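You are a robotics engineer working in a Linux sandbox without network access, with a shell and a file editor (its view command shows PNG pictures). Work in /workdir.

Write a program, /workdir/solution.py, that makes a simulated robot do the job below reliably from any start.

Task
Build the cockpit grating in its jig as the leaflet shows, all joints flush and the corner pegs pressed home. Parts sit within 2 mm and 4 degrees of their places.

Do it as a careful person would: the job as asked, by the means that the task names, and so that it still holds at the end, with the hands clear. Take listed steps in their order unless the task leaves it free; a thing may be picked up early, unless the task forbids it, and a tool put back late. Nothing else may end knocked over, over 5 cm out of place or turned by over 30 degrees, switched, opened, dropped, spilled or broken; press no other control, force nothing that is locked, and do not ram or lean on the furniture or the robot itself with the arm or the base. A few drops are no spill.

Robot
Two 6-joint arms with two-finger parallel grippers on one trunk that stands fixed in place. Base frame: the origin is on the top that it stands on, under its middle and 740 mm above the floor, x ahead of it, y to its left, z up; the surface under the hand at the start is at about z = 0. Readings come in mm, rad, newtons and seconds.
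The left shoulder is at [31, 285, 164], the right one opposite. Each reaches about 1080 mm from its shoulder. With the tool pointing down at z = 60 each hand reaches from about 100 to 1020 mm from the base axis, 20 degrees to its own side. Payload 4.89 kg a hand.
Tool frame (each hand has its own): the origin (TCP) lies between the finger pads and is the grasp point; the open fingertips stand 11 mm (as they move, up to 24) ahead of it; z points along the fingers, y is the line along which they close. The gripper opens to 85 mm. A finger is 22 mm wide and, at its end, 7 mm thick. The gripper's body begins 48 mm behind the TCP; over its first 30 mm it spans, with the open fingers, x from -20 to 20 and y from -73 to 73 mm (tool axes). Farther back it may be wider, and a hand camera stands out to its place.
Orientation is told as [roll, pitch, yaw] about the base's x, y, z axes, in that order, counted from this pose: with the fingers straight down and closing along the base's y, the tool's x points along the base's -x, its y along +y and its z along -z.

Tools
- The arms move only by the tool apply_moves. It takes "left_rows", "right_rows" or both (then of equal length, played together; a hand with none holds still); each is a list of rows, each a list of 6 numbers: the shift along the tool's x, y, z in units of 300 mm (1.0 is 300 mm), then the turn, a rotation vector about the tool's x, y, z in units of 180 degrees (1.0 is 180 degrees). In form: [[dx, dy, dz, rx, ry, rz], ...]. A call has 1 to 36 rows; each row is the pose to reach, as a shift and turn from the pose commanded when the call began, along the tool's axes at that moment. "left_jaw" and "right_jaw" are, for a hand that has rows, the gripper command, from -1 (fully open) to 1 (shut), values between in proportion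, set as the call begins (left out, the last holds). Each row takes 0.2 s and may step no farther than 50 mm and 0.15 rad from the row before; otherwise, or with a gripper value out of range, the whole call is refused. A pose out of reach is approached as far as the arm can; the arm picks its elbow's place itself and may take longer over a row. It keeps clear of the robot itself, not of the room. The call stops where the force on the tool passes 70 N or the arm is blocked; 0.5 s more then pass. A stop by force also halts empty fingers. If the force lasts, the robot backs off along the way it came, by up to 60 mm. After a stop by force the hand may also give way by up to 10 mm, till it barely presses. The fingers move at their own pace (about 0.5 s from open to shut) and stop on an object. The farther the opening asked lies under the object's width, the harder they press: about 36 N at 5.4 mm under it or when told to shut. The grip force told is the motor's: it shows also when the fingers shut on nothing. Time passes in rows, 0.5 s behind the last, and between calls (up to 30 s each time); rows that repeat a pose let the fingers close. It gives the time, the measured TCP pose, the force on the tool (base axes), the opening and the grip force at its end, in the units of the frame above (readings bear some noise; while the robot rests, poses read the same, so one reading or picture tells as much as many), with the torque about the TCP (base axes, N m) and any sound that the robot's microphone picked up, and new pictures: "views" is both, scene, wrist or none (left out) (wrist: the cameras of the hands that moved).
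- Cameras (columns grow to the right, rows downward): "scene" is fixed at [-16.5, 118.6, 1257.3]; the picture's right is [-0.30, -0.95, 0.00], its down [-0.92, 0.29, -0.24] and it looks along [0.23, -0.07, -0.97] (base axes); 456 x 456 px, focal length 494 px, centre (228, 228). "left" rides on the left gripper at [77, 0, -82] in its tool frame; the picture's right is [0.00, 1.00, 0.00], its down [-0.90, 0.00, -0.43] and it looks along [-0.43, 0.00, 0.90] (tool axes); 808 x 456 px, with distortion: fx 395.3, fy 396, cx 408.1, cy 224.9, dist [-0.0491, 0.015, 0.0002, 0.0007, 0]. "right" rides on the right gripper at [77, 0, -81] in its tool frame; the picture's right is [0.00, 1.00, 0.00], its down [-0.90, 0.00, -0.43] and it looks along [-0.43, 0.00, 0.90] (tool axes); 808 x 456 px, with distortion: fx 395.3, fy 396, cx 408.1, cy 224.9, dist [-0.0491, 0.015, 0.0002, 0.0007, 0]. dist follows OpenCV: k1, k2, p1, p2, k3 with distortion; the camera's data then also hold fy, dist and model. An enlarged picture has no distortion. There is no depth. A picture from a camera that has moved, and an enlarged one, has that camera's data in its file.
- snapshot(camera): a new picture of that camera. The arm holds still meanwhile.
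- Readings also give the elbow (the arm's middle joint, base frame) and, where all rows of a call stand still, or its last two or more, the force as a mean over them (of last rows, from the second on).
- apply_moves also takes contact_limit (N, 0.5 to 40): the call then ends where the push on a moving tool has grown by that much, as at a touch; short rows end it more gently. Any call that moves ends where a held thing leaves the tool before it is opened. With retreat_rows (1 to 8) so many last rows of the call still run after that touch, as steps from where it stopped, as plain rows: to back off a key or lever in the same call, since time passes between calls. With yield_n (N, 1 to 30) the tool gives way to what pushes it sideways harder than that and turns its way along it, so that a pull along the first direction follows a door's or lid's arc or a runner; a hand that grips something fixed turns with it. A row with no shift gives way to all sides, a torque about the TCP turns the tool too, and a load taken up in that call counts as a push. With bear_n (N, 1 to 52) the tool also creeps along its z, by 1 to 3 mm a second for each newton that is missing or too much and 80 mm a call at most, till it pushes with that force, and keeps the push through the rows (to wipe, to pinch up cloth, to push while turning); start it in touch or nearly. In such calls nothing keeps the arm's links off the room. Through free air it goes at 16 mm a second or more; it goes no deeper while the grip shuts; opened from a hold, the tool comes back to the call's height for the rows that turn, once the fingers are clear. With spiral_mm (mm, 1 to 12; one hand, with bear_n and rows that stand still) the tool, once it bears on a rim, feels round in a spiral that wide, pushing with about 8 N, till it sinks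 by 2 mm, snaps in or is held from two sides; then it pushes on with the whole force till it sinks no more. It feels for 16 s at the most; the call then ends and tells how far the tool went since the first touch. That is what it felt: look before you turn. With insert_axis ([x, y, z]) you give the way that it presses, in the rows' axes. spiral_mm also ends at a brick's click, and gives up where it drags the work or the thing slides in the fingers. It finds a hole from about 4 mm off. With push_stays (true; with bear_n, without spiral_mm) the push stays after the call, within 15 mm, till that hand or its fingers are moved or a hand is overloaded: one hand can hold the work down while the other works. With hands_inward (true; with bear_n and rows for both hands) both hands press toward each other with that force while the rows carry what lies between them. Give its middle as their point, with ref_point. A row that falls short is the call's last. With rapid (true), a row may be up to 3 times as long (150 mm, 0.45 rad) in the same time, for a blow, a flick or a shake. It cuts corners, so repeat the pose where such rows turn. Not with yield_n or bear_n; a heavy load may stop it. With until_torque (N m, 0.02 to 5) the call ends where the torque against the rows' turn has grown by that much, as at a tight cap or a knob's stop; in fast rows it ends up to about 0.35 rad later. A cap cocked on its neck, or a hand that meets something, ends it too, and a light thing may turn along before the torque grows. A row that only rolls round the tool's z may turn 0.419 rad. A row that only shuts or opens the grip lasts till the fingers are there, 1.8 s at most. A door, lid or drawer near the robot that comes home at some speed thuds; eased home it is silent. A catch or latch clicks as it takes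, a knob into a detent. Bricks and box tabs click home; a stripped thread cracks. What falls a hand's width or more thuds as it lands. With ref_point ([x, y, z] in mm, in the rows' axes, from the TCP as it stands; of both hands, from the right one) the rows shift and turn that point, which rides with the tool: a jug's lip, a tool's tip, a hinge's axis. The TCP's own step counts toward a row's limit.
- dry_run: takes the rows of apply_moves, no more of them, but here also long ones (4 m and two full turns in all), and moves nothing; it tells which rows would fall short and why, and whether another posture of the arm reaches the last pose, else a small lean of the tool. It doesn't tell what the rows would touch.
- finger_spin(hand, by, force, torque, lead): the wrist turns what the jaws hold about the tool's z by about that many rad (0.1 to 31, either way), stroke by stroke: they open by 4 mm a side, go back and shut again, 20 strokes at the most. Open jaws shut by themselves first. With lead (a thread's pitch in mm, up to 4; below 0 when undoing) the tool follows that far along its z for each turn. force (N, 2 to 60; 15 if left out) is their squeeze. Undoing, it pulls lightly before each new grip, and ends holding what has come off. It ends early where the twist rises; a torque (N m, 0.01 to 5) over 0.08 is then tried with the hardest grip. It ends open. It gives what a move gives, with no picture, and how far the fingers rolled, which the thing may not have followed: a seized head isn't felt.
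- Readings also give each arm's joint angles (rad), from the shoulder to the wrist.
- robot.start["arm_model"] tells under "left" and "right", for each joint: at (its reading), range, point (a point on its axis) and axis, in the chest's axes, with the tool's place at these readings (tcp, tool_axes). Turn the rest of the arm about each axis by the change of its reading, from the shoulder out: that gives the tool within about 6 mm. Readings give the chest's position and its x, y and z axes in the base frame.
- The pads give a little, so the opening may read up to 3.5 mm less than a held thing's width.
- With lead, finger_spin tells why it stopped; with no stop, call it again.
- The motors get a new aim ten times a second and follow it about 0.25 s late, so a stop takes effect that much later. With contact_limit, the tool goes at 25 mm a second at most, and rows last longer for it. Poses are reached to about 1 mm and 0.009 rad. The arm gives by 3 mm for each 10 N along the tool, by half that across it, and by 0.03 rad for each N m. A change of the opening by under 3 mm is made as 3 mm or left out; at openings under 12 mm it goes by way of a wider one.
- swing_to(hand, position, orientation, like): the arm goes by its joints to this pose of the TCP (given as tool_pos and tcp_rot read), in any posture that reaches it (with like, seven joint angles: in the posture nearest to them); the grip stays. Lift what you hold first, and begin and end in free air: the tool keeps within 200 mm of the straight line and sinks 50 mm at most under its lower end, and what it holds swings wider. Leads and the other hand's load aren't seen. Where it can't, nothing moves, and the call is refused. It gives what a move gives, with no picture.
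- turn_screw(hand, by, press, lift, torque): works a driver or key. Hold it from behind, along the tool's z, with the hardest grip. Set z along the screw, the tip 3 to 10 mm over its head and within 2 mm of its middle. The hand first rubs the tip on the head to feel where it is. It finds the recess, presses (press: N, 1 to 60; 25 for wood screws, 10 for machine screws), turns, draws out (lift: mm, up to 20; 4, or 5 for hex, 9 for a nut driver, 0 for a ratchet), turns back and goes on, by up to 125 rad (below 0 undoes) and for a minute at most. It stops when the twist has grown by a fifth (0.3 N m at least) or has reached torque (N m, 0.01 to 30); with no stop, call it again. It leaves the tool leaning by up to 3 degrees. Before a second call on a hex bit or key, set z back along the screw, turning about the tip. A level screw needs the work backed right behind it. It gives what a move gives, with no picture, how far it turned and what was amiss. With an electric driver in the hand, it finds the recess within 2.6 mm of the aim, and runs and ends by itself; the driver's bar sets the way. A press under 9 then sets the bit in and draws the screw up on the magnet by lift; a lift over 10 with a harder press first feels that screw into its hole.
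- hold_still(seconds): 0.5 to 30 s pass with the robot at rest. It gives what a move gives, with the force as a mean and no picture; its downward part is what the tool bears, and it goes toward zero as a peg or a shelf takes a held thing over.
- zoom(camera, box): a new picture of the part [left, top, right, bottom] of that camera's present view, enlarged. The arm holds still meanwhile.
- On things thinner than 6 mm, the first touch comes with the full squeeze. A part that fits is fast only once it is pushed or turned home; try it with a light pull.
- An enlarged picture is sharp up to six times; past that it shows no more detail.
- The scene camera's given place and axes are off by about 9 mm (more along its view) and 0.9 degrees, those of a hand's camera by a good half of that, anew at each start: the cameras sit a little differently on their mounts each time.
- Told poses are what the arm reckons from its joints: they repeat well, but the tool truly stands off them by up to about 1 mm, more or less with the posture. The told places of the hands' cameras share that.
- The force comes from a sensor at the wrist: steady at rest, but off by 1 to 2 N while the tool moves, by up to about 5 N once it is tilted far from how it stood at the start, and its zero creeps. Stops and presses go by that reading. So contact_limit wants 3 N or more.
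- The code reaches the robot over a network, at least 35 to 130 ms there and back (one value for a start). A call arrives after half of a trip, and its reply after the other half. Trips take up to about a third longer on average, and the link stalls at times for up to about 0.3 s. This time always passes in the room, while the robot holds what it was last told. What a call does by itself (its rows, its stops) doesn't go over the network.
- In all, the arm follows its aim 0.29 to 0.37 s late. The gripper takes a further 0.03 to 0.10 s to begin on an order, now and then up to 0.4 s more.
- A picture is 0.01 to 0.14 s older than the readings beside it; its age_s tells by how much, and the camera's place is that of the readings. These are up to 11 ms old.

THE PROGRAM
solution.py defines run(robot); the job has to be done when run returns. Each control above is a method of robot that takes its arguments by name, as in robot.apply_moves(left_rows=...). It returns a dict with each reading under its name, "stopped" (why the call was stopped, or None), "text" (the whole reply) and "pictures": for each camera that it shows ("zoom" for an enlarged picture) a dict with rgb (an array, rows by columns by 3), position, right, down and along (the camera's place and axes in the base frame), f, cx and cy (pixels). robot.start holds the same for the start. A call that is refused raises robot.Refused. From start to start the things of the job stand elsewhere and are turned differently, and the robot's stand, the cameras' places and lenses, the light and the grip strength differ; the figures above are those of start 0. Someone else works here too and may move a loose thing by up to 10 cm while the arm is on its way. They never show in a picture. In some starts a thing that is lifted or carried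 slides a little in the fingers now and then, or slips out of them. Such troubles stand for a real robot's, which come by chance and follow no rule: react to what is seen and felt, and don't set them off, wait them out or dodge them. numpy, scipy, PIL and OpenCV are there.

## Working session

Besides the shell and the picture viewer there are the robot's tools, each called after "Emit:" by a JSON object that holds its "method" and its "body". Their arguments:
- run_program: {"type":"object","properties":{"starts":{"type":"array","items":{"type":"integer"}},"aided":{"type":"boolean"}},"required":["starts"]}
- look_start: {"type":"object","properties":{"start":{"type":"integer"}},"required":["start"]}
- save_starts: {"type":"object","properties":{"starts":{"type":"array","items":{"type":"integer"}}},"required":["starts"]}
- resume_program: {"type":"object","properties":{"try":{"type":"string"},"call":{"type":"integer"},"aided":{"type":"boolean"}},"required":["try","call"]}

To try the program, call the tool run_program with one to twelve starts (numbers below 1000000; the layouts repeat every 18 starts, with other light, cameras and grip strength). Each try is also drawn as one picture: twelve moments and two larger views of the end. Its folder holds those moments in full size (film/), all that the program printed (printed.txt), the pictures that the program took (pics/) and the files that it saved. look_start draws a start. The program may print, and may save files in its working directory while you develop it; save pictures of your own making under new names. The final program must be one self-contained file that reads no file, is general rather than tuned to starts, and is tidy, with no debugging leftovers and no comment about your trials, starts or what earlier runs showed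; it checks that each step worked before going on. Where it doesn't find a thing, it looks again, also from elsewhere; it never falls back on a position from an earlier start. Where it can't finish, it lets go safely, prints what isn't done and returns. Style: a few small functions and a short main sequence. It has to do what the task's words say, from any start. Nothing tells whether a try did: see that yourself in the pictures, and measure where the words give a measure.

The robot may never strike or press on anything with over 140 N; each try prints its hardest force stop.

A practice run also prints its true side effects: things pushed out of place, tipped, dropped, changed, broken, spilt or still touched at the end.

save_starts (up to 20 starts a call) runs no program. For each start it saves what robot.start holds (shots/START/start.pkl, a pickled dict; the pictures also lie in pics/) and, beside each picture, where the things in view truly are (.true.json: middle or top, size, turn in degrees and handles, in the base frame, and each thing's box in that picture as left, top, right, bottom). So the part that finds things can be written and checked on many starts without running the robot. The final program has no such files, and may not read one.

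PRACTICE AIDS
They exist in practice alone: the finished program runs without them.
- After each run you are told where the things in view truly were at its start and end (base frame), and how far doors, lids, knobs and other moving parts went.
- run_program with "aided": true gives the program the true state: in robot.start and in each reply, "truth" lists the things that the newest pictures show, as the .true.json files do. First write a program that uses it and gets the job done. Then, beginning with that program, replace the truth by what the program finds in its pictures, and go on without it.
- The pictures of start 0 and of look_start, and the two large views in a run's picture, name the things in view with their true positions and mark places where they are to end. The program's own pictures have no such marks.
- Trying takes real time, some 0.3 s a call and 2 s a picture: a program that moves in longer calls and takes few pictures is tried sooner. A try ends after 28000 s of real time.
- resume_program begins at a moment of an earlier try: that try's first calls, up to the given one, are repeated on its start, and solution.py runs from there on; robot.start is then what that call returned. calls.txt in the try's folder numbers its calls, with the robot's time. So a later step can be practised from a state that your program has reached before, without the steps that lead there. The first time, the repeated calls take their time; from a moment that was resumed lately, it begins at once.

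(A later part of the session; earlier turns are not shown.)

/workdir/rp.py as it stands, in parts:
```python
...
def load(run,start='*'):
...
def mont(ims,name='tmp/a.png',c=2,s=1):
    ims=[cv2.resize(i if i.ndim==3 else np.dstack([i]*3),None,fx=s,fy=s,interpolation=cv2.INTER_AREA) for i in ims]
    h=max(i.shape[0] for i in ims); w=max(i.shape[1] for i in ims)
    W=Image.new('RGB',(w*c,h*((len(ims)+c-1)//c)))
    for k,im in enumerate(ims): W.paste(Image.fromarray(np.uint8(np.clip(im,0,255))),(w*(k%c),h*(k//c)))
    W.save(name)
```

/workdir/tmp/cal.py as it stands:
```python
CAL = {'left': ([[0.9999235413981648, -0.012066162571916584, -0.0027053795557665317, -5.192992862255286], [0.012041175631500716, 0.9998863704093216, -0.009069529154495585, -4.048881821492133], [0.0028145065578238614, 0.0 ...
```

```bash
cd /workdir && cat src/e_plan.py src/f_take.py
```

```text
# ---------------------------------------------------------------- choosing how to carry a part

CARRY_HEIGHT = 55.0  # of a carried part's underside

# a part's pose where it lay, in the hand, and where it is to go
Plan = namedtuple("Plan", "arm kind part held slot")


def is_long(kind):
    return kind.length == LONG_RAIL.length


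def is_short(kind):
    return kind.length == SHORT_RAIL.length


def hold(kind, lean, ahead, clear, yaw=0.0):
    """A part's pose in a hand that leans. The fingers' lowest edge stands clear above the
    part's underside, and has the part's middle ahead of it."""
    edge = frame(11 * np.sign(lean), 0, -reach_of_tips(kind.width), pitch=-lean)
    return edge @ frame(ahead, 0, -clear, yaw=yaw)


def holds(kind):
    """Holds to build a part in: one of its ends is in the camera's view, and the fingers stay
    above the bars that it is to cross. A part on the wrong face leaves room for the other hand."""
    if kind is PEG:
        return [hold(kind, 0, 0, kind.height - 9)]
    if kind is LYING_PEG:
        return [hold(kind, 0, 11, 0.7)]
    clear = kind.height - (15 if is_long(kind) else 6)
    return [hold(kind, 0, kind.length / 2 - end, clear)
            for end in ((68, 39) if kind.roll else (68, 39, kind.length - 38, 13))]


def loose_holds(kind):
    """Holds that only serve to take a part out of an awkward place."""
    if kind is LYING_PEG:
        return [hold(kind, lean, ahead, 0.7, yaw) for yaw in np.radians(range(-60, 91, 30))
                for lean, ahead in ((0, 0), (0, 8), (0, -8), (0.4, -2), (0.8, 0))]
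    farthest = kind.length // 2 - 39
    return [hold(kind, lean, ahead, 5) for lean in (0, 0.4, 0.8)
            for ahead in range(-farthest, farthest + 1, 40)]


def span(plan):
    """The room that the part takes between the fingers."""
    return np.ptp(carry(plan.held, np.concatenate(plan.kind.shape))[:, 1])


def finger_points(plan):
    """Points of the fingers as they stand open round the part."""
    opening = span(plan) + 8
    sections = [(0, 11, 8), (4, 11, 8), *[(z, 11, 13) for z in range(8, 36, 5)], (39, 20, 24), (48, 20, 32)]
    return carry(plan.part @ inv(plan.held),
                 [(x * half, side * (opening / 2 + y * thick), z - reach_of_tips(opening))
                  for z, half, thick in sections
                  for x in (-1, -0.5, 0, 0.5, 1) for y in (0, 0.5, 1) for side in (-1, 1)])


def settings(arm, kind, place):
    """The poses to which an arm may bring a part: to its place in the jig, any way round, or,
    if it is on the wrong face, beside the jig and half tipped over to meet the other hand."""
    slot = arm.jig @ place
    if not kind.roll:
        return [slot @ frame(yaw=turns * ACROSS) for turns in range(0, 4, 1 if kind is PEG else 2)]
    x, y = arm.jig[:2, 3]
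    near, far = (frame(x, y + way * arm.side, 90, roll=-arm.side * np.pi / 4) for way in (240, -240))
    if kind is LYING_PEG:
        meeting = (near if arm.side * y < 30 else far) @ frame(yaw=-arm.side * ACROSS)
        return [meeting] if arm.bench.other(arm).suits(slot) else []
    return [meeting for meeting, quarters in ((near, -arm.side), (far @ FLIP, arm.side))
            if (kind.roll + quarters) % 4 != 2]


def route(plan, start):
    """The hand's poses that carry the part from a start to over its slot. It turns only abreast
    of the jig, midway between the robot and the leaflet, with a bar level or else the hand upright."""
    ends = [above(pose, max(15, CARRY_HEIGHT - heights(plan.kind, pose).min()))
            for pose in (start, plan.slot)]
    lean = 0 if plan.kind is LYING_PEG else -numbers(plan.held)[4]
    hands = [pose @ inv(plan.held) for pose in ends]
    abreast = [frame(plan.arm.jig[0, 3], pose[1, 3], max(end[2, 3] for end in ends),
                     0, lean, numbers(hand)[5]) @ frame(*-plan.held[:3, 3])
               for pose, hand in zip(ends, hands)]
    return [hands[0], *abreast, hands[1]]


def feasible(plan):
    """Whether the fingers keep clear of the jig, the hand of the leaflet, and the arm gets there."""
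    arm, grip, points = plan.arm, plan.part @ inv(plan.held), finger_points(plan)
    in_the_jig = any(over_the_jig(arm, points[points[:, 2] < top], margin).any()
                     for top, margin in ((PLATE_TOP + 8, 0.5), (GRATING_TOP, -15)))
    return (not (on_the_mat(plan.part) and in_the_jig) and arm.bench.has_room(grip)
            and arm.bench.use(arm).reaches(*arm.way_to(grip)))


def aimed(plan, slots, start, *first):
    """The plan with the slot that the hand turns least for, of those in reach, or None."""
    def turn(slot):
        here, there = (plan.arm.unwound(pose @ inv(plan.held)) for pose in (start, slot))
        return abs(there[5] - here[5])

    for slot in sorted(slots, key=turn):
        plan, end = plan._replace(slot=slot), slot @ inv(plan.held)
        away = above(end @ frame(z=45), 150)
        if plan.arm.reaches(*first, *route(plan, start), end, away, pivot=plan.held[:3, 3]):
            return plan
    return None


def choose(sight, get_holds, get_slots, tolerance):
    """The best plan that can be carried out, or None. It grips where the fingers have room, and
    away from the grips that were tried before."""
    view, bench = sight.view, sight.view.arm.bench
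    taken = (view.likeness("mat") < 0.5) & ~view.cover(sight.pose, sight.kind.shape) & view.clear("mat")
    taken = np.float32(taken & on_the_mat(sight.pose))

    def doubt(plan):
        points, grip = finger_points(plan), plan.part @ inv(plan.held)
        points = points[points[:, 2] < points[:, 2].min() + 20] * [1, 1, 0] + [0, 0, 10]
        return (20 * sample(taken, view.pixels(np.eye(4), points)).mean()
                + 3 * sum(gap(grip, other) < 20 for other in bench.tried))

    def effort(plan):
        x, _, _, _, lean, skew = np.abs(numbers(inv(plan.held)))
        yaw = plan.arm.unwound(plan.part @ inv(plan.held))[5]
        return x / 40 + 2 * lean + np.sin(2 * skew) ** 2 + abs(yaw) / 10 + plan.arm.parked() / 2

    ways = (sight.kind, sight.pose), (rolled(sight.kind, 2 * sight.kind.roll), sight.pose @ FLIP)
    plans = [Plan(arm, kind, part, held, None) for arm in bench.arms
             for kind, part in ways for held in get_holds(kind)]
    for plan in sorted(plans, key=lambda plan: doubt(plan) + effort(plan)):
        grip, slots = plan.part @ inv(plan.held), get_slots(plan.arm, plan.kind)
        if slots and doubt(plan) < tolerance and feasible(plan):
            if plan := aimed(plan, slots, plan.part, *plan.arm.way_to(grip)):
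                P(" plan", plan.arm.name, plan.part, numbers(inv(plan.held))[[0, 4, 5]].round(1), "doubt", doubt(plan), "slot", plan.slot @ inv(plan.held))  #D
                bench.tried.append(grip)
                return plan
    return None


def spare_places(bench):
    """Places in the free lanes next to the jig on either side, the more central one first."""
    bench.survey()
    x, y = bench.arms[0].jig[:2, 3]
    clear = (mat_map(bench.views, x - 150, 300) > 0.5).mean(axis=1) > 0.95
    lanes = LANES[np.convolve(clear, np.ones(17), "same") == 17]
    sides = lanes[lanes < y - 210][-1:], lanes[lanes > y + 210][:1]
    P(" spare", sides)  #D
    return [frame(x, lane) for lane in sorted(np.concatenate(sides), key=abs)]


# ---------------------------------------------------------------- taking and carrying a part

IN_THE_HAND = np.array([5, 1.5, 1, 0.005, 0.015, 0.008])
END_ON = np.array([1.5, 1.2, 1.5, 0.005, 0.02, 0])


def close_on(plan):
    """Shuts the fingers, and checks that the part is between them."""
    arm = plan.arm
    arm.plan = plan
    arm.go(opening=0)
    arm.go()
    P(" grip", arm.opening, arm.force)  #D
    if not plan.kind.width - 3.5 < arm.opening < span(plan) + 1.2:
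        let_go(arm)
        raise Trouble("the fingers did not close on it")
    return plan


def take(plan):
    """Grips the part. Gives the plan with the part's pose and hold as they came out."""
    arm, kind, part = plan.arm, plan.kind, plan.part
    arm.travel(above(part @ inv(plan.held), 45), span(plan) + (8 if on_the_mat(part) else 14))
    match = fit([arm.look()], kind, part, ON_THE_MAT, (12, 6, 3, 2))
    P(" hover", inv(part) @ match.pose, quality(match), agrees(match), len(LOG) - 1)  #D
    if agrees(match):
        part = above(match.pose, part[2, 3] - match.pose[2, 3])
    elif on_the_mat(part):
        raise Trouble("it is no longer where it was seen")
    grip = part @ inv(plan.held)
    arm.trim(above(grip, 18))
    arm.sink(arm.pose[2, 3] - grip[2, 3], 6)
    held = inv(arm.pose) @ part
    P(" sunk", inv(plan.held) @ held)  #D
    edge = carry(inv(held), [(x, 0, -reach_of_tips(kind.width)) for x in (-11, 11)])[:, 2].min()
    if edge > (3 if kind is LYING_PEG else kind.height - 4):
        raise Trouble("the fingers find no room beside it")
    held = frame(held[0, 3], 0, held[2, 3], *numbers(plan.held)[3:])
    plan = close_on(plan._replace(part=arm.pose @ held, held=held))
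    if kind is not LYING_PEG and on_the_mat(part):
        if not agrees(fit([arm.look()], kind, plan.part, IN_THE_HAND, (12, 5, 3, 2))):
            let_go(arm)
            raise Trouble("it lies otherwise between the fingers than it should")
    return plan


def haul(plan):
    arm = plan.arm.bench.use(plan.arm)
    arm.go(*route(plan, arm.aim @ plan.held), pivot=plan.held[:3, 3], step=35)


def holding(arm):
    return arm.plan is not None and arm.opening > 5


def seen_hold(plan):
    """Looks how the part now sits in the hand."""
    arm, kind = plan.arm, plan.kind
    view = arm.look()
    if not holding(arm):
        raise Trouble("it has slipped out of the fingers")
    match = fit([view], kind, arm.pose @ plan.held, END_ON if kind is PEG else IN_THE_HAND,
                (12, 5, 3, 2) if kind.name == PEG.name else (30, 12, 5, 3, 2))
    P(" inhand", inv(arm.pose @ plan.held) @ match.pose, quality(match), agrees(match), len(match.errors), view.no)  #D
    return inv(arm.pose) @ match.pose if quality(match) > 0.4 else plan.held


def let_go(arm):
    """Opens the fingers and draws them off. The part is to be looked for where it was held."""
    plan, arm.plan = arm.plan, None
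    arm.bench.last_seen = [arm.pose @ plan.held]
    arm.go(opening=(arm.opening if arm.opening > 5 else span(plan)) + 8)
    arm.go(arm.aim @ frame(z=45))


def set_down(plan):
    """Carries the part to a slot on the mat and leaves it there."""
    haul(plan)
    plan.arm.go(above(plan.slot @ inv(plan.held), 15))
    plan.arm.sink(20)
    let_go(plan.arm)


def put_back(arm):
    """Empties a hand: a part that it still holds goes back to where it lay, or else straight down."""
    if holding(arm) and not holding(arm.bench.other(arm)):
        try:
            set_down(arm.plan._replace(slot=arm.plan.part))
        except Trouble:
            if holding(arm):
                arm.sink(160)
    if arm.plan:
        let_go(arm)


def shift(bench, sight):
    """Takes a part from where it lies awkwardly to a free place beside the jig."""
    for place in spare_places(bench):
        if plan := choose(sight, loose_holds, lambda *_: [place, place @ FLIP], np.inf):
            return set_down(take(plan))
    raise Trouble("neither arm reaches it")


def from_the_other_side(plan):
    """The kind and pose of a part that is held out half tipped over, as the other hand has them."""
    middle = plan.arm.pose @ seen_hold(plan) @ frame(z=plan.kind.height / 2)
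    if plan.kind is LYING_PEG:
        kind, turn = PEG, frame(pitch=ACROSS) @ frame(yaw=plan.arm.side * ACROSS)
    else:
        quarters = int(np.sign(numbers(middle)[3]))
        kind, turn = rolled(plan.kind, quarters), frame(roll=-quarters * ACROSS) @ FLIP
    return rolled(kind, 2 * kind.roll), middle @ turn @ frame(z=-kind.height / 2)


def hand_over(plan, place):
    """Passes a part to the other hand, which grips it at right angles and so turns it by a
    quarter. Gives that hand's plan."""
    giver, taker = plan.arm, plan.arm.bench.other(plan.arm)
    haul(plan)
    kind, part = from_the_other_side(plan)
    held = holds(kind)[is_short(kind)]
    grip = taker.jig @ inv(giver.jig) @ part @ inv(held)
    taker.travel(grip @ frame(z=60), kind.width + 16)
    taker.trim(grip)
    P(" meet", giver.pose, taker.pose, taker.force)  #D
    below = frame(*grip[:2, 3], yaw=numbers(grip)[5])
    taken = close_on(Plan(taker, kind, below, held, None))
    let_go(giver)
    giver.park()
    if plan := aimed(taken, settings(taker, kind, place), taker.aim @ held):
        return plan
    raise Trouble("the other arm does not reach its place")
```

```bash
cd /workdir && cat src/g_job.py src/dev.py src/x_res.py mk.sh sm.sh cal.py rp.py ed.py; ls runs | tail -20; df -h . | tail -1
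```

```text
# ---------------------------------------------------------------- building

def lay(plan):
    """Lowers a bar into the mouth of its slot. Gives whether nothing was in the way."""
    arm = plan.arm
    arm.go(above(plan.slot, 24) @ frame(x=-12) @ inv(plan.held))
    seat = plan.slot @ inv(seen_hold(plan))
    arm.go(above(seat, 24))
    arm.trim(above(seat, 10 if is_long(plan.kind) else 13))
    P(" above", inv(seat) @ arm.pose)  #D
    arm.sink(14)
    P(" laid", inv(seat) @ arm.pose)  #D
    return arm.pose[2, 3] - seat[2, 3] < (6.3 if is_long(plan.kind) else 9.8)


def stick(plan):
    """Feels a peg into its hole and pushes it down. Gives whether it found the hole."""
    arm = plan.arm
    arm.go(above(plan.slot, 28) @ inv(plan.held))
    seat = plan.slot @ inv(seen_hold(plan))
    arm.trim(above(seat, 22))
    P(" above", arm.pose[:3, 3] - seat[:3, 3])  #D
    for feeling in ({}, {}, {"spiral_mm": 4}):
        arm.bear(10, **feeling)
        P(" stuck", arm.pose[:3, 3] - seat[:3, 3], arm.force)  #D
        if arm.pose[2, 3] - seat[2, 3] < 11:
            arm.bear(24)
            P(" home", arm.pose[:3, 3] - seat[:3, 3], arm.force, "snap" in arm.text)  #D
            return True
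    return False


def insert(plan):
    """Carries a part to its slot, starts it there and lets it go."""
    haul(plan)
    for _ in range(3):
        if (stick if plan.kind is PEG else lay)(plan):
            return let_go(plan.arm)
        plan.arm.go(above(plan.arm.aim, 20))
    raise Trouble("it does not go into its place")


def press(bench, kind, place):
    """Presses a part home with the shut fingers. Gives whether they felt it at its proper height."""
    spots = [place @ frame(x, 0, kind.height + reach_of_tips(0))
             for x in ([0] if kind is PEG else [-100, 100] if is_long(kind) else [-60, 60])]
    arm = bench.use(max(bench.arms, key=lambda arm: (all(arm.suits(arm.jig @ spot) for spot in spots),
                                                     not arm.parked())))
    for spot in spots:
        top = frame(*(arm.jig @ spot)[:3, 3], yaw=0 if arm.parked() else numbers(arm.aim)[5])
        (arm.travel if apart(arm.aim, top) > 250 else arm.go)(above(top, 22), opening=0)
        arm.sink(28, 4 if kind is PEG else 8)
        P(" press", arm.pose[2, 3] - top[2, 3])  #D
        for force in (32, 45) if kind is PEG else (15, 30):
            if arm.pose[2, 3] - top[2, 3] > (-0.5 if kind is PEG else 1.0):
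                arm.bear(force)
                P("  bear", arm.pose[2, 3] - top[2, 3], arm.force, "snap" in arm.text)  #D
        proud = arm.pose[2, 3] - top[2, 3]
        arm.go(above(top, 22))
        if kind is PEG and proud > 0.3:
            raise Trouble(f"it still stands {proud:.0f} mm too high")
        if not -4 < proud < 1:
            P("TROUBLE proud", proud)  #D
            return False
    return True


def seated(sight, place):
    """Whether a bar that is seen already lies in its slot."""
    slot = inv(sight.view.arm.jig @ place) @ sight.pose
    off = np.abs(carry(slot, [(-100, 0, 0), (100, 0, 0)])[:, 1:]).max()
    return not sight.kind.roll and off < 3 and abs(slot[0, 3]) < 5


def bring(bench, kind, place):
    """Finds a part and takes it to its place. Gives False if it only got it part of the way."""
    sight = locate(bench, LYING_PEG if kind is PEG else kind)
    if seated(sight, place):
        return True
    plan = on_the_mat(sight.pose) and choose(sight, holds, partial(settings, place=place), 6)
    if not plan:
        shift(bench, sight)
        return False
    plan = take(plan)
    while plan.kind.roll:
        plan = hand_over(plan, place)
    insert(plan)
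    return True


def build(bench, kind, place):
    """Sets a part home at its place. Where a step fails, it finds the part anew."""
    bench.tried, started = [], False
    for attempt in range(16):
        if attempt % 4 == 0:
            bench.last_seen = []
        try:
            started = started or bring(bench, kind, place)
            if started and press(bench, kind, place):
                bench.built.append((kind, place))
                return
            started = False
        except Trouble as trouble:
            print(f"{kind.name}: {trouble}")
            P("TROUBLE", trouble, len(LOG), [a.text[:12] for a in bench.arms])  #D
            for arm in bench.arms:
                put_back(arm)
    raise Failure(f"the {kind.name} can't be set in its place")


def prepare(bench):
    """Draws the hands back from the leaflet, and finds the jig with both."""
    for arm in bench.arms:
        x, y = arm.pose[:2, 3]
        arm.go(frame(min(x, ROOMY), arm.side * max(arm.side * y, 100), 330))
    bench.survey()
    for arm in reversed(bench.arms):
        find_jig(bench, arm)
    bench.map_backdrop()
    P('backdrop', bench.wall)  #D


def run(robot):
    bench = Bench(robot)
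    try:
        prepare(bench)
        for kind, place in LEAFLET:
            P(kind.name, place[:2, 3])  #D
            build(bench, kind, place)
        print("The grating is built.")
    except (Trouble, Failure) as reason:
        missing = ", ".join(kind.name for kind, _ in LEAFLET[len(bench.built):])
        print(f"Stopped, as {reason}. Not built in: {missing}.")
    for arm in bench.arms:
        with suppress(Trouble):
            put_back(arm)
            arm.park()

import pickle as _pk, time as _tm
np.set_printoptions(suppress=True, precision=3, linewidth=170)
LOG = []
_OUT = open('dbg.txt', 'w')
def P(*a):
    print(*[(numbers(x) * [1, 1, 1, 57.3, 57.3, 57.3]).round(1) if isinstance(x, np.ndarray) and x.shape == (4, 4)
            else round(float(x), 2) if isinstance(x, (float, np.floating)) else x for x in a], file=_OUT, flush=True)
_vi = View.__init__
def _init(self, arm, picture):
    _vi(self, arm, picture)
    import sys
    self.no = len(LOG)
    who = [sys._getframe(k).f_code.co_name for k in (2, 3, 4)]
    LOG.append(dict(pic=picture, name=arm.name, hand=arm.pose, opening=arm.opening, who=who, arm=arm,
                    jig=arm.jig, err=arm.mount_error, built=len(arm.bench.built)))
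View.__init__ = _init
_run = run
def run(robot):
    t = _tm.time()
    try:
        _run(robot)
        with suppress(Exception):
            a = [e['arm'] for e in LOG if e['name'] == 'right'][0]
            look_at(a, a.jig, [(0, 0.5), (0, 0.3), (0, 0)], 300)
    finally:
        for e in LOG:
            a = e.pop('arm'); e.update(mount_error=a.mount_error, mat_tint=a.mat_tint, jig=a.jig, base=a.base)
        _pk.dump(LOG, open('log.pkl', 'wb'))
        print('real', round(_tm.time() - t), 'pics', len(LOG))

def mk(robot, cal, built=0):
    robot.start.setdefault("arm_model", {"left": {"point": [[60., 420., 0]]}, "right": {"point": [[60., -420., 0]]}})
    bench = Bench(robot)
    bench.built += LEAFLET[:built]
    for a in bench.arms:
        a.mount_error, a.mat_tint, a.jig = (np.array(x) for x in cal[a.name])
    return bench
#!/bin/bash
# mk.sh [extra files]: solution.py = src/[a-m]_*.py + extras ; mk.sh -f : final (no #D lines, no extras)
cd /workdir
if [ "$1" = "-f" ]; then cat src/[a-m]_*.py | grep -v '#D$' > solution.py
else cat src/[a-m]_*.py "$@" > solution.py; fi
python3 -m py_compile solution.py
#!/bin/bash
# sm.sh RUN : summary of each start's dbg
for d in /workdir/runs/$(printf %03d $1)_start*; do echo "== ${d##*/} $(grep -h '^cal left' $d/dbg.txt | sed 's/.*\] \[/[/' | cut -c1-18) $(tail -2 $d/printed.txt | head -1 | cut -c1-110)"
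awk '/^(long|short|ash|corner)/{part=$1" "$2; n++} /TROUBLE|^ spare|^ held/{print "  #" n, part, substr($0,1,100)}' $d/dbg.txt | sed 's/ \[.time.*//' | cut -c1-125; done
import pickle,glob,sys
d=glob.glob(f'/workdir/runs/{int(sys.argv[1]):03d}_start{sys.argv[2] if len(sys.argv)>2 else "*"}')[0]
L=pickle.load(open(d+'/log.pkl','rb'))
print('CAL =',{e['name']:(e['mount_error'].tolist(),e['mat_tint'].tolist(),e['jig'].tolist()) for e in L})
if len(sys.argv)>3:  # call number of picture no
    print('call',[l for l in open(d+'/calls.txt') if 'snapshot' in l][int(sys.argv[3])],file=sys.stderr)
import pickle, glob, types, numpy as np, cv2, sys
from PIL import Image
exec(''.join(open(f).read() for f in sorted(glob.glob('/workdir/src/[a-m]_*.py'))))
np.set_printoptions(suppress=True, precision=3, linewidth=170)
def P(*a): print(*[(numbers(x)*[1,1,1,57.3,57.3,57.3]).round(1) if isinstance(x,np.ndarray) and x.shape==(4,4) else round(float(x),2) if isinstance(x,(float,np.floating)) else x for x in a])
def load(run,start='*'):
    d=glob.glob(f'/workdir/runs/{run:03d}_start{start}')[0]
    L=pickle.load(open(d+'/log.pkl','rb')); arms={}; V=[]
    for e in L:
        a=arms.setdefault(e['name'],types.SimpleNamespace(name=e['name'],mount_error=e['mount_error'],mat_tint=e['mat_tint'],jig=e['jig'],base=e['base']))
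        a=types.SimpleNamespace(**vars(a)); a.bench=types.SimpleNamespace(built=LEAFLET[:e.get('built',0)],foot=lambda y,r:1e9); a.pose,a.opening=e['hand'],e['opening']
        v=View(a,e['pic']); v.no=len(V); v.who=e['who']; v.e=e
        p=e['pic']; v.rgb=cv2.undistort(p['rgb'],v.lens,np.asarray(p['dist'],float)) if 'dist' in p else p['rgb']; V.append(v)
    return V
def draw(v,fits=(),mask=True):
    im=v.rgb.copy()
    if mask:
        c,_=cv2.findContours(np.uint8(v.clear(fits[0].kind.colour if fits else 'mat')),cv2.RETR_LIST,cv2.CHAIN_APPROX_NONE); cv2.drawContours(im,c,-1,(0,120,255),1)
    for _,pose,pts,err in fits:
        ok=err<2.2
        if len(pts):
            for u,o in zip(v.pixels(pose,pts),ok): cv2.circle(im,(int(u[0]*16),int(u[1]*16)),14,(0,255,0) if o else (255,0,255),-1,cv2.LINE_AA,4)
    return im
def mont(ims,name='tmp/a.png',c=2,s=1):
    ims=[cv2.resize(i if i.ndim==3 else np.dstack([i]*3),None,fx=s,fy=s,interpolation=cv2.INTER_AREA) for i in ims]
    h=max(i.shape[0] for i in ims); w=max(i.shape[1] for i in ims)
    W=Image.new('RGB',(w*c,h*((len(ims)+c-1)//c)))
    for k,im in enumerate(ims): W.paste(Image.fromarray(np.uint8(np.clip(im,0,255))),(w*(k%c),h*(k//c)))
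    W.save(name)
def sub(f, *pairs):
    s = open('/workdir/src/' + f).read()
    for a, b in pairs:
        assert s.count(a) == 1, (f, a, s.count(a))
        s = s.replace(a, b)
    open('/workdir/src/' + f, 'w').write(s)
046_start0
046_start1
046_start17
046_start2
046_start3
046_start8
047_start10
047_start11
047_start12
047_start4
047_start5
047_start6
047_start7
047_start9
048_start12
048_start300
048_start301
048_start302
048_start4
048_start7
/dev/vda        252G   12G   70G  14% /
```

```bash
cd /workdir && cp -r src old/src_ctx6 && ./sm.sh 48 | head -120
```

```text
== 048_start12 [344.67  50.1   14 The grating is built.
  #4 long batten  held [273.3 392.9  83.9  -0.2  -0.1   4. ] [344.5 -21.5  83.5   0.    0.   89.8] ["left hand out of
  #4 long batten  held [273.5 393.3  84.   -0.3  -0.2   4.1] [344.5 -21.5  83.5   0.    0.   89.8] ["left hand out of
  #4 long batten  held [273.5 393.3  84.   -0.3  -0.2   4.1] [344.5 -21.5  83.5   0.    0.   89.8] ["left hand out of
  #4 long batten  held [273.5 393.3  84.   -0.3  -0.2   4.1] [344.5 -21.5  83.5   0.    0.   89.8] ["left hand out of
  #4 long batten  held [273.5 393.3  84.   -0.3  -0.2   4.1] [344.5 -21.5  83.5   0.    0.   89.8] ["left hand out of
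  #4 long batten  held [273.5 393.3  84.   -0.3  -0.2   4.1] [344.5 -21.5  83.5   0.    0.   89.8] ["left hand out of
  #4 long batten  held [273.5 393.3  84.   -0.3  -0.2   4.1] [344.5 -21.5  83.5   0.    0.   89.8] ["left hand out of
  #4 long batten TROUBLE the left arm was held up: out of reach 35
  #15 corner peg  spare (array([-370]), array([265]))
  #16 corner peg  spare (array([-370]), array([265]))
  #16 corner peg TROUBLE neither arm reaches it 120
  #16 corner peg  spare (array([-375]), array([265]))
  #16 corner peg TROUBLE neither arm reaches it 130
  #16 corner peg  spare (array([-370]), array([265]))
  #16 corner peg TROUBLE neither arm reaches it 140
  #16 corner peg  spare (array([-370]), array([265]))
  #16 corner peg TROUBLE neither arm reaches it 150
  #16 corner peg  spare (array([-435]), array([265]))
  #16 corner peg TROUBLE it is no longer where it was seen 162
  #16 corner peg  spare (array([-370]), array([265]))
  #16 corner peg TROUBLE neither arm reaches it 172
  #16 corner peg  spare (array([-370]), array([265]))
  #16 corner peg TROUBLE the fingers find no room beside it 183
  #16 corner peg  spare (array([-435]), array([265]))
  #16 corner peg  spare (array([-370]), array([310]))
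  #16 corner peg TROUBLE it is no longer where it was seen 209
== 048_start300 [344.71  49.73  14 Stopped, as no further long frame rail is to be seen. Not built in: long frame rail, long frame rail, long bat
  #1 long frame TROUBLE STOP [430.8 -20.3  84.4   0.1   0.1  90.1] [] stopped in row 23 (right hand): the held thing
  #1 long frame  held [430.8 -20.3  84.4   0.1   0.1  90.1] [430.1 -21.2  83.9   0.    0.   90. ] ["right joints all
  #1 long frame TROUBLE the right arm was held up: stopped in row 23 (right hand): the held thing left the tool; the
  #1 long frame  spare (array([], dtype=int64), array([295]))
  #1 long frame TROUBLE the fingers did not close on it 31
  #1 long frame TROUBLE STOP [430.6 161.1  75.2   0.1  -0.3 -90. ] [] stopped in row 3 (right hand): the force on th
  #1 long frame  held [430.6 161.1  75.2   0.1  -0.3 -90. ] [430.  160.9  67.7   0.    0.  -90. ] ["right joints all
  #1 long frame TROUBLE the right arm was held up: stopped in row 3 (right hand): the force on the tool passed its l
  #1 long frame TROUBLE FORCE [430.5 161.1  75.    0.2  -0.3 -90.1] ['right_jaw'] None
== 048_start301 [394.85  50.15  14 Stopped, as the short batten can't be set in its place. Not built in: short batten, short batten, short batten
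  #8 short batten TROUBLE proud 9.51
  #8 short batten  spare (array([-450]), array([265]))
  #8 short batten TROUBLE the fingers did not close on it 70
  #8 short batten  spare (array([-400]), array([265]))
  #8 short batten TROUBLE the fingers find no room beside it 83
  #8 short batten  spare (array([-405]), array([265]))
  #8 short batten TROUBLE the fingers did not close on it 94
  #8 short batten TROUBLE it does not go into its place 101
  #8 short batten TROUBLE it does not go into its place 108
  #8 short batten TROUBLE proud 19.71
  #8 short batten TROUBLE it does not go into its place 124
  #8 short batten TROUBLE it does not go into its place 152
  #8 short batten TROUBLE it does not go into its place 159
  #8 short batten TROUBLE it does not go into its place 166
  #8 short batten TROUBLE it does not go into its place 173
  #8 short batten  spare (array([-450]), array([265]))
  #8 short batten TROUBLE it does not go into its place 193
  #8 short batten TROUBLE it does not go into its place 200
  #8 short batten TROUBLE it does not go into its place 207
== 048_start302 [396.14  49.59  14 The grating is built.
  #16 corner peg  spare (array([-365]), array([260]))
== 048_start4 [ 395.99 -149.52   The grating is built.
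  #5 long batten TROUBLE STOP [326.5 240.1  84.8  -0.    0.1   8.5] [] stopped in row 5 (left hand): the held thing l
  #5 long batten  held [326.5 240.1  84.8  -0.    0.1   8.5] [ 356.  -220.    84.2    0.     0.    90.1] ["left joint
  #5 long batten TROUBLE the left arm was held up: stopped in row 5 (left hand): the held thing left the tool; the co
  #5 long batten  held [ 469.5  280.5   84.6   -0.8    0.1 -176.6] [355.9 -78.1  84.3   0.    0.  -90. ] ['left hand 
  #12 ash batten TROUBLE STOP [ 410.2 -457.5   92.5    0.1   -0.1 -167.7] [] stopped in row 5 (right hand): the held 
  #12 ash batten  held [ 410.2 -457.5   92.5    0.1   -0.1 -167.7] [ 375.2 -246.8   92.3    0.     0.   -49.7] ["righ
  #12 ash batten TROUBLE the right arm was held up: stopped in row 5 (right hand): the held thing left the tool; the 
  #12 ash batten TROUBLE the other arm does not reach its place 92
  #12 ash batten  held [ 455.6 -400.5  156.9    4.5    0.   179.8] [ 515.7 -378.8   91.1    0.     0.  -180. ] ['left
  #12 ash batten  held [ 455.  -400.8  157.4    4.4    0.2  179.9] [ 515.7 -378.8   91.1    0.     0.  -180. ] ['left
  #12 ash batten  held [ 482.4 -376.6  127.7    0.1    0.3  179.8] [ 515.7 -378.8   91.1    0.     0.  -180. ] ['left
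  #12 ash batten  held [ 487.7 -376.4  120.3    0.3    0.1 -179.8] [ 515.7 -378.8   91.1    0.     0.  -180. ] ['left
  #12 ash batten  held [ 493.9 -375.8  112.     0.3    0.2 -179.8] [ 515.7 -378.8   91.1    0.     0.  -180. ] ['left
  #12 ash batten  held [ 500.8 -375.2  105.1    0.7    0.2 -179.8] [ 515.7 -378.8   91.1    0.     0.  -180. ] ['left
  #12 ash batten  held [ 494.8 -372.8  132.9    0.9    0.7 -179.8] [325.1 232.  347.    0.4   0.1 -55.3] ['left hand 
  #12 ash batten  held [ 491.7 -371.4  144.     0.9    0.7 -179.8] [341.4 260.8 354.    0.4   0.1 -49.4] ['left hand 
  #12 ash batten  held [ 489.  -371.1  153.7    1.4    0.7 -179.8] [341.4 260.8 354.    0.4   0.1 -49.4] ['left hand 
  #12 ash batten  held [ 485.7 -370.   165.2    1.4    0.7 -179.8] [341.4 260.8 354.    0.4   0.1 -49.4] ['left hand 
  #12 ash batten  held [ 484.2 -369.7  170.1    1.5    0.7 -179.8] [357.7 289.7 361.    0.3   0.1 -43.5] ['left hand 
  #12 ash batten  spare (array([-660]), array([65]))
  #13 corner peg TROUBLE the fingers find no room beside it 112
  #14 corner peg TROUBLE STOP [395.7  52.3 160.7  -0.2  -0.2   0.4] [] stopped in row 10 (left hand): the held thing 
  #14 corner peg  held [395.7  52.3 160.7  -0.2  -0.2   0.4] [310.9 -24.6 102.1   0.    0.    0. ] ["left joints allo
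  #14 corner peg TROUBLE the left arm was held up: stopped in row 10 (left hand): the held thing left the tool; the c
  #16 corner peg TROUBLE the fingers find no room beside it 134
  #16 corner peg TROUBLE the fingers find no room beside it 137
  #16 corner peg TROUBLE the fingers find no room beside it 140
  #16 corner peg  spare (array([-565]), array([65]))
== 048_start7 [344.98 101.29  14 The grating is built.
  #6 short frame TROUBLE it does not go into its place 53
  #13 corner peg TROUBLE STOP [430.2 224.1  70.3   0.9  -0.3  -0.2] ['bear_n', 'insert_axis', 'spiral_mm'] stopped in
```

```bash
cd /workdir && sed -n 1,200p runs/048_start300/dbg.txt | grep -v '^  dry' | cut -c1-170 | sed -n 14,70p
```

```text
long frame rail [  0. -85.]
 hints long frame rail [337. 295.] [337. 233.]
 examine 16 0 [337.1 295.9  -0.1   1.   -0.1   0.2] 0.9 True
 plan right [337.1 295.7   0.    0.    0.    0.2] [-71.   0.   0.] doubt 0.0 slot [430.1 -21.9  43.6   0.    0.   90. ]
 hover [ 0.3 -0.8  1.   0.   0.  -0.1] 0.87 True 18
 sunk [-0.7 -0.2 -0.2 -0.1  0.   0.2]
 grip 28.1 [-0.1  0.5  0. ]
TROUBLE STOP [430.8 -20.3  84.4   0.1   0.1  90.1] [] stopped in row 23 (right hand): the held thing left the tool; the commanded pose
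 held [430.8 -20.3  84.4   0.1   0.1  90.1] [430.1 -21.2  83.9   0.    0.   90. ] ["right joints allow a turn about the tool's z of: [4.014, -1.92]", 'stopped in row 23 (
TROUBLE the right arm was held up: stopped in row 23 (right hand): the held thing left the tool; the commanded pose is now the measured one 20 ['time: 116.8\n', 'time: 14
 examine 20 2 [437.6  48.3  21.1 -26.8  -0.   89.1] 0.85 True
 spare (array([], dtype=int64), array([295]))
 plan right [433.1  48.4  20.    0.   -0.   89.1] [20.  0.  0.] doubt 0.0 slot [364.7 295.   28.7   0.    0.    0. ]
 hover [-1.5  2.2 -3.5  0.   0.   0. ] 0.68 False 30
 sunk [ 0.1 -0.3  0.5  0.   0.1  0.2]
 grip 30.4 [-1.5  0.2  3.8]
TROUBLE the fingers did not close on it 31 ['time: 186.2\n', 'time: 221.2\n']
 examine 31 0 [430.8  93.5  30.4   5.5   0.   89.1] 0.54 False
 examine 33 2 [430.6 109.2  18.2   7.3   0.2  89. ] 0.5 False
 hints long frame rail [337. 232.] [430. 101.] [420. -91.]
 examine 35 1 [423.8 103.   22.1  52.1  -0.   89. ] 0.64 False
 examine 37 0 [336.  231.8  -0.7  -1.   -0.   -3. ] 0.84 True
 plan right [336. 232.   0.   0.   0.  -3.] [-100.    0.    0.] doubt 0.0 slot [430.  149.1  43.6   0.    0.  -90. ]
 hover [ 1.4 -0.1  0.7  0.   0.  -0.1] 0.84 True 39
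 sunk [-0.2 -0.2 -0.1  0.   0.   0.2]
 grip 28.1 [-0.2  0.2  0. ]
TROUBLE STOP [430.6 161.1  75.2   0.1  -0.3 -90. ] [] stopped in row 3 (right hand): the force on the tool passed its limit at 76 N (t
 held [430.6 161.1  75.2   0.1  -0.3 -90. ] [430.  160.9  67.7   0.    0.  -90. ] ["right joints allow a turn about the tool's z of: [0.524, -5.411]", 'stops so far: 1, t
TROUBLE the right arm was held up: stopped in row 3 (right hand): the force on the tool passed its limit at 76 N (the readings are from after the stop); the commanded pos
TROUBLE FORCE [430.5 161.1  75.    0.2  -0.3 -90.1] ['right_jaw'] None
 examine 41 0 [450.9  45.8  14.4  -5.1   0.4  76.9] 0.6 False
 examine 43 0 [450.2  43.6  14.5  -3.6   0.6  77. ] 0.57 False
 hints long frame rail [430. 101.] [420. -91.]
 examine 45 2 [449.1  39.7  13.2  -2.8   0.2  76.9] 0.63 False
 examine 47 0 [447.5  31.7  19.2  -1.1   1.9  76.9] 0.53 False
 examine 49 2 [445.1  24.   14.3  -1.1  -0.   77. ] 0.81 False
 examine 51 2 [444.3  24.7  14.1   0.8  -0.1  77. ] 0.82 False
 hints long frame rail [448.  48.] [ 278. -119.]
 examine 61 0 [449.7  47.1  17.7  -0.1   2.4  77.1] 0.53 False
 examine 63 0 [448.   39.7  18.5   2.3   2.4  77.1] 0.53 False
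 nothing at [ 278.  -118.8    0.     0.     0.    -8. ] 65
 examine 66 2 [453.8  63.5  15.   -1.7   1.2  76.3] 0.64 False
 hints long frame rail [447.  33.] [ 277. -117.]
 examine 76 2 [449.   46.   13.7   2.1   0.1  77. ] 0.59 False
 examine 78 0 [449.7  45.9  20.1   2.6   1.9  77.1] 0.5 False
 examine 80 3 [423.  -16.7  19.3  39.8   0.4  76.7] 0.53 False
 examine 82 0 [454.5  46.4  19.5 -26.6   2.4  75.6] 0.57 False
```

```bash
cd /workdir && cat > tmp/v1.py <<'E'
from rp import *
V=load(48,300)
ims=[]
for k in (20,21,31,32,41,42):
    ims.append(V[k].rgb)
mont(ims,c=2,s=0.8)
E
cp tmp/v1.py v1.py && python3 v1.py
```

```text
(no output)
```

View /workdir/tmp/a.png

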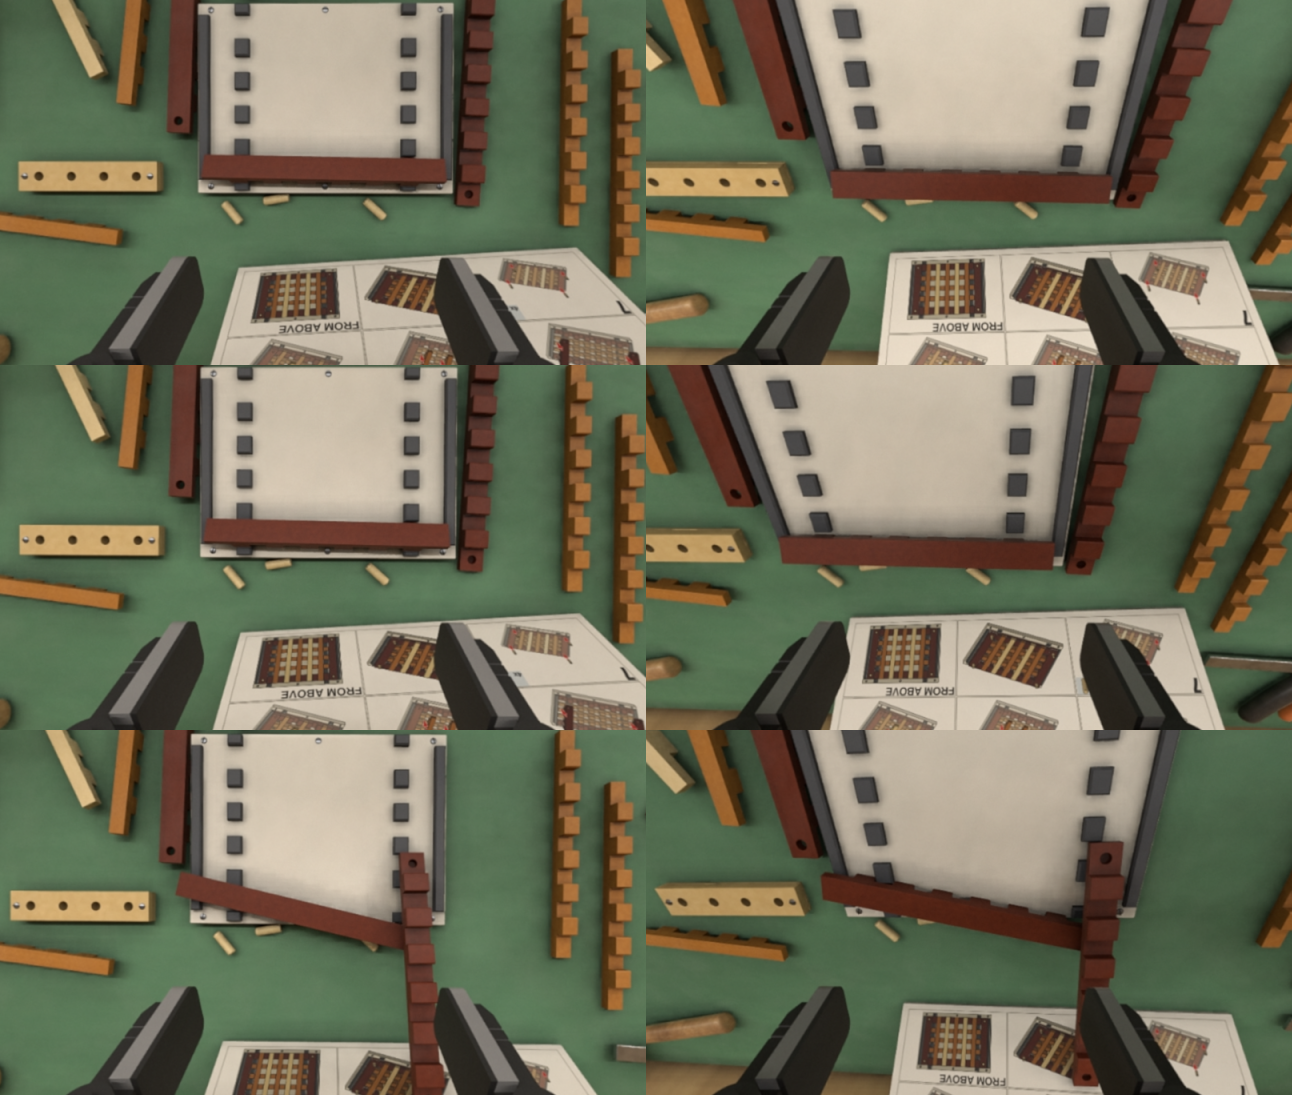

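```bash
cd /workdir && awk '/^short frame rail \[125/,/^short frame rail \[-125/' runs/048_start7/dbg.txt | grep -v '^  dry' | cut -c1-150; echo; awk '/^short batten \[80/,/NOTHING/' runs/048_start301/dbg.txt | grep -v '^  dry' | cut -c1-150 | head -40
```

```text
short frame rail [125.   0.]
 hints short frame rail [183.  29.] [104. 261.] [ 259. -101.] [350. 610.]
 examine 46 0 [184.7  28.9  -0.5   3.3  -0.1 -81.6] 0.89 True
 plan left [184.1  28.8   0.    0.    0.  -81.6] [-31.   0.   0.] doubt 0.0 slot [313.7 226.2  52.7   0.    0.    0.1]
 hover [ 0.8 -0.5 -0.   0.   0.  -0.1] 0.87 True 48
 sunk [ 0.2  0.7  0.6 -0.1 -0.1  0. ]
 grip 28.1 [-0.2 -0.4  1.4]
 inhand [1.4 1.3 0.5 0.  0.8 0.3] 0.87 True 91 50
 above [ 0.1 -0.4 12.4  0.   0.1  0.1]
 laid [ 0.2 -0.6 11.1  0.   0.1  0.1]
 inhand [1.5 1.1 0.4 0.  0.8 0.3] 0.85 True 89 51
 above [-0.  -0.4 13.2 -0.1  0.2  0. ]
 laid [ 0.1 -0.3 11.1  0.   0.2  0. ]
 inhand [1.6 1.1 0.5 0.  0.8 0.3] 0.86 True 90 52
 above [-0.2  0.6 13.3 -0.1 -0.2 -0.1]
 laid [-0.   0.6 11.1  0.  -0.1  0. ]
TROUBLE it does not go into its place 53 ['time: 471.4\n', 'time: 268.0\n']
 examine 53 0 [183.2  28.4  -0.8  -1.1  -0.  -81.5] 0.88 True
 plan left [183.4  28.5   0.    0.    0.   98.5] [-31.   0.   0.] doubt 0.0 slot [313.7 226.2  52.7   0.    0.    0.1]
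 hover [ 0.1  0.2 -0.6  0.   0.  -0.1] 0.86 True 55
 sunk [-0.5  0.1  0.3  0.   0.  -0.1]
 grip 28.1 [-0.2 -0.6  0.8]
 inhand [-0.3  1.   0.4 -0.   0.6  0.3] 0.88 True 91 57
 above [ 0.3  0.1 13.2  0.2  0.1 -0.1]
 laid [ 1.  -0.4 10.   0.2  0.1 -0.1]
 inhand [-0.8  0.9  0.4 -0.   0.7  0.2] 0.87 True 92 58
 above [ 0.6 -0.3 12.9 -0.2 -0.1  0.3]
 laid [ 0.6 -0.1  7.  -0.2 -0.1  0.3]
 press -0.26
 press -0.36
short frame rail [-125.    0.]

short batten [80.  0.]
 hints short batten [ 267. -515.] [589. -78.] [ 347. -298.] [356. 418.] [350. 375.] [300. 485.]
 examine 52 0 [ 266.8 -516.7   -1.     0.3   -0.1  -84.9] 0.84 True
 plan right [ 266.7 -516.7    0.     0.     0.    95.1] [-31.   0.   0.] doubt 0.0 slot [426.2 130.6  53.    0.    0.  179.8]
 hover [ 0.8  0.6 -1.5  0.   0.  -0. ] 0.81 True 54
 sunk [-0.3 -0.  -0.2 -0.1  0.1 -0. ]
 grip 18.0 [ 0.2 -0.2  0.7]
 inhand [ 0.1 -0.5  0.2  0.  -0.4 -0. ] 0.76 True 65 56
 above [-0.1 -0.1 12.8 -0.2 -0.1  0.2]
 laid [-0.7  0.1 10.2 -0.3 -0.3  0.2]
 inhand [ 0.4 -0.4  0.1  0.  -0.6 -0. ] 0.77 True 63 57
 above [ 0.1 -0.1 12.7 -0.1  0.2  0.2]
 laid [-0.1 -0.4  9.9 -0.1  0.   0.3]
 inhand [ 0.6 -0.1  0.1  0.  -0.9 -0.1] 0.77 True 67 58
 above [ 0.1  0.2 13.6  0.   0.2 -0.2]
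 laid [ 0.3  0.   9.7  0.   0.  -0.2]
 press 9.81
  bear 9.61 [-1.9 -3.2 13.7] False
  bear 9.51 [-3.7 -3.5 28.7] False
TROUBLE proud 9.51
 examine 59 0 [394.8 133.7  19.5  14.   -1.1   0.8] 0.63 True
 spare (array([-450]), array([265]))
 plan right [394.9 131.3  19.3  -0.   -1.1   0.8] [20.  0.  0.] doubt 0.0 slot [414.9 265.   29.1   0.    0.    0. ]
 hover [-6.7  0.6 -0.8  0.   0.  -1.1] 0.74 True 69
 sunk [-0.   0.3 -9.8  0.   0.   0.1]
 grip 0.0 [-0.2 -0.7  2. ]
TROUBLE the fingers did not close on it 70 ['time: 546.7\n', 'time: 580.8\n']
 examine 70 0 [394.8 133.3  19.2  13.6   0.4  -0.3] 0.61 True
 examine 72 3 [395.2 131.3  15.8  -1.8   0.1  -0.2] 0.73 True
 spare (array([-400]), array([265]))
 plan right [395.2 131.6  15.8   0.    0.1  -0.2] [-20.   0.   0.] doubt 0.0 slot [374.9 265.   29.1   0.    0.    0. ]
 hover [-0.3  0.3  2.1  0.   0.   0.3] 0.53 False 82
 sunk [ -0.4  -0.4 -13.4  -0.1  -0.2   0. ]
TROUBLE the fingers find no room beside it 83 ['time: 657.0\n', 'time: 685.7\n']
 examine 83 0 [395.3 133.2  19.1  15.7  -0.2   0.2] 0.62 True
 spare (array([-405]), array([265]))
 plan right [ 395.3  130.5   18.7    0.     0.2 -179.9] [20.  0.  0.] doubt 0.0 slot [374.9 265.   29.1   0.    0.  180. ]
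 hover [-4.3  0.  -0.6  0.   0.  -0.3] 0.74 True 93
 sunk [  0.3   0.6 -10.9   0.1   0.2  -0.1]
 grip 0.0 [ 0.1 -1.1  1.9]
```

```bash
cd /workdir && for d in runs/046_* runs/047_* runs/048_start302 runs/048_start4 runs/048_start12; do awk -v d=$d '/^(long|short|ash|corner)/{part=$1} /^ plan/{arm=$2} /^ laid/{gsub(/[][]/,""); if(part!="long") printf "%s%s ", substr(arm,1,1), $4} END{print d}' $d/dbg.txt; done; python3 cal.py 48 301 56 > tmp/cal.py;  python3 cal.py 48 7 47 > /dev/null
```

```text
r5. l5.8 r8.5 r8.5 r5.7 r6.1 r6.2 runs/046_start0
l5.3 l6. r10.8 r6.7 r9.3 r6.6 l9.7 r5.7 runs/046_start1
r5.7 r6.2 r6.1 r6.7 r6.1 r6.4 r8.7 runs/046_start17
r6.4 l5.5 r6.2 r7.1 r7. r6.8 r6.2 runs/046_start2
r6.5 l9.1 r9.3 r6.3 r6.8 r12.5 r6.6 r7. runs/046_start3
r6.7 l5.3 l7.2 r5.7 r6.2 r6.4 r6.7 runs/046_start8
l6.7 r9. l5.9 r7.1 r6.6 l6.6 r6.6 runs/047_start10
r6.5 l8.2 r6. r8.3 l7.5 r7. r7.1 runs/047_start11
l6.6 r5. r6.5 r6.1 r6.4 l6.9 l6.9 runs/047_start12
runs/047_start4
l6.7 r9.1 r7. r6.8 r7.5 r7.7 r7.8 runs/047_start5
r5.6 r8.6 r6.2 r6. r6.4 r5.9 r5.9 runs/047_start6
r6.3 l6.3 r7.4 l9.2 r10.4 r10.6 r10.8 l10.6 l9.4 l5.7 l6.4 runs/047_start7
r5.3 r5.7 r7. r6.1 r6.6 r6. r6.2 runs/047_start9
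l6.7 l5.9 r10.6 r7.5 r9. r6.4 l10.1 l9.3 r7. runs/048_start302
r6. l8.5 r8.5 r5.8 r5.8 r5.3 l7. runs/048_start4
l6.7 r6.5 r6.5 r6.8 r9.5 l7.2 l6.1 runs/048_start12call 306 472.7 s snapshot

call 250 433.1 s snapshot
```

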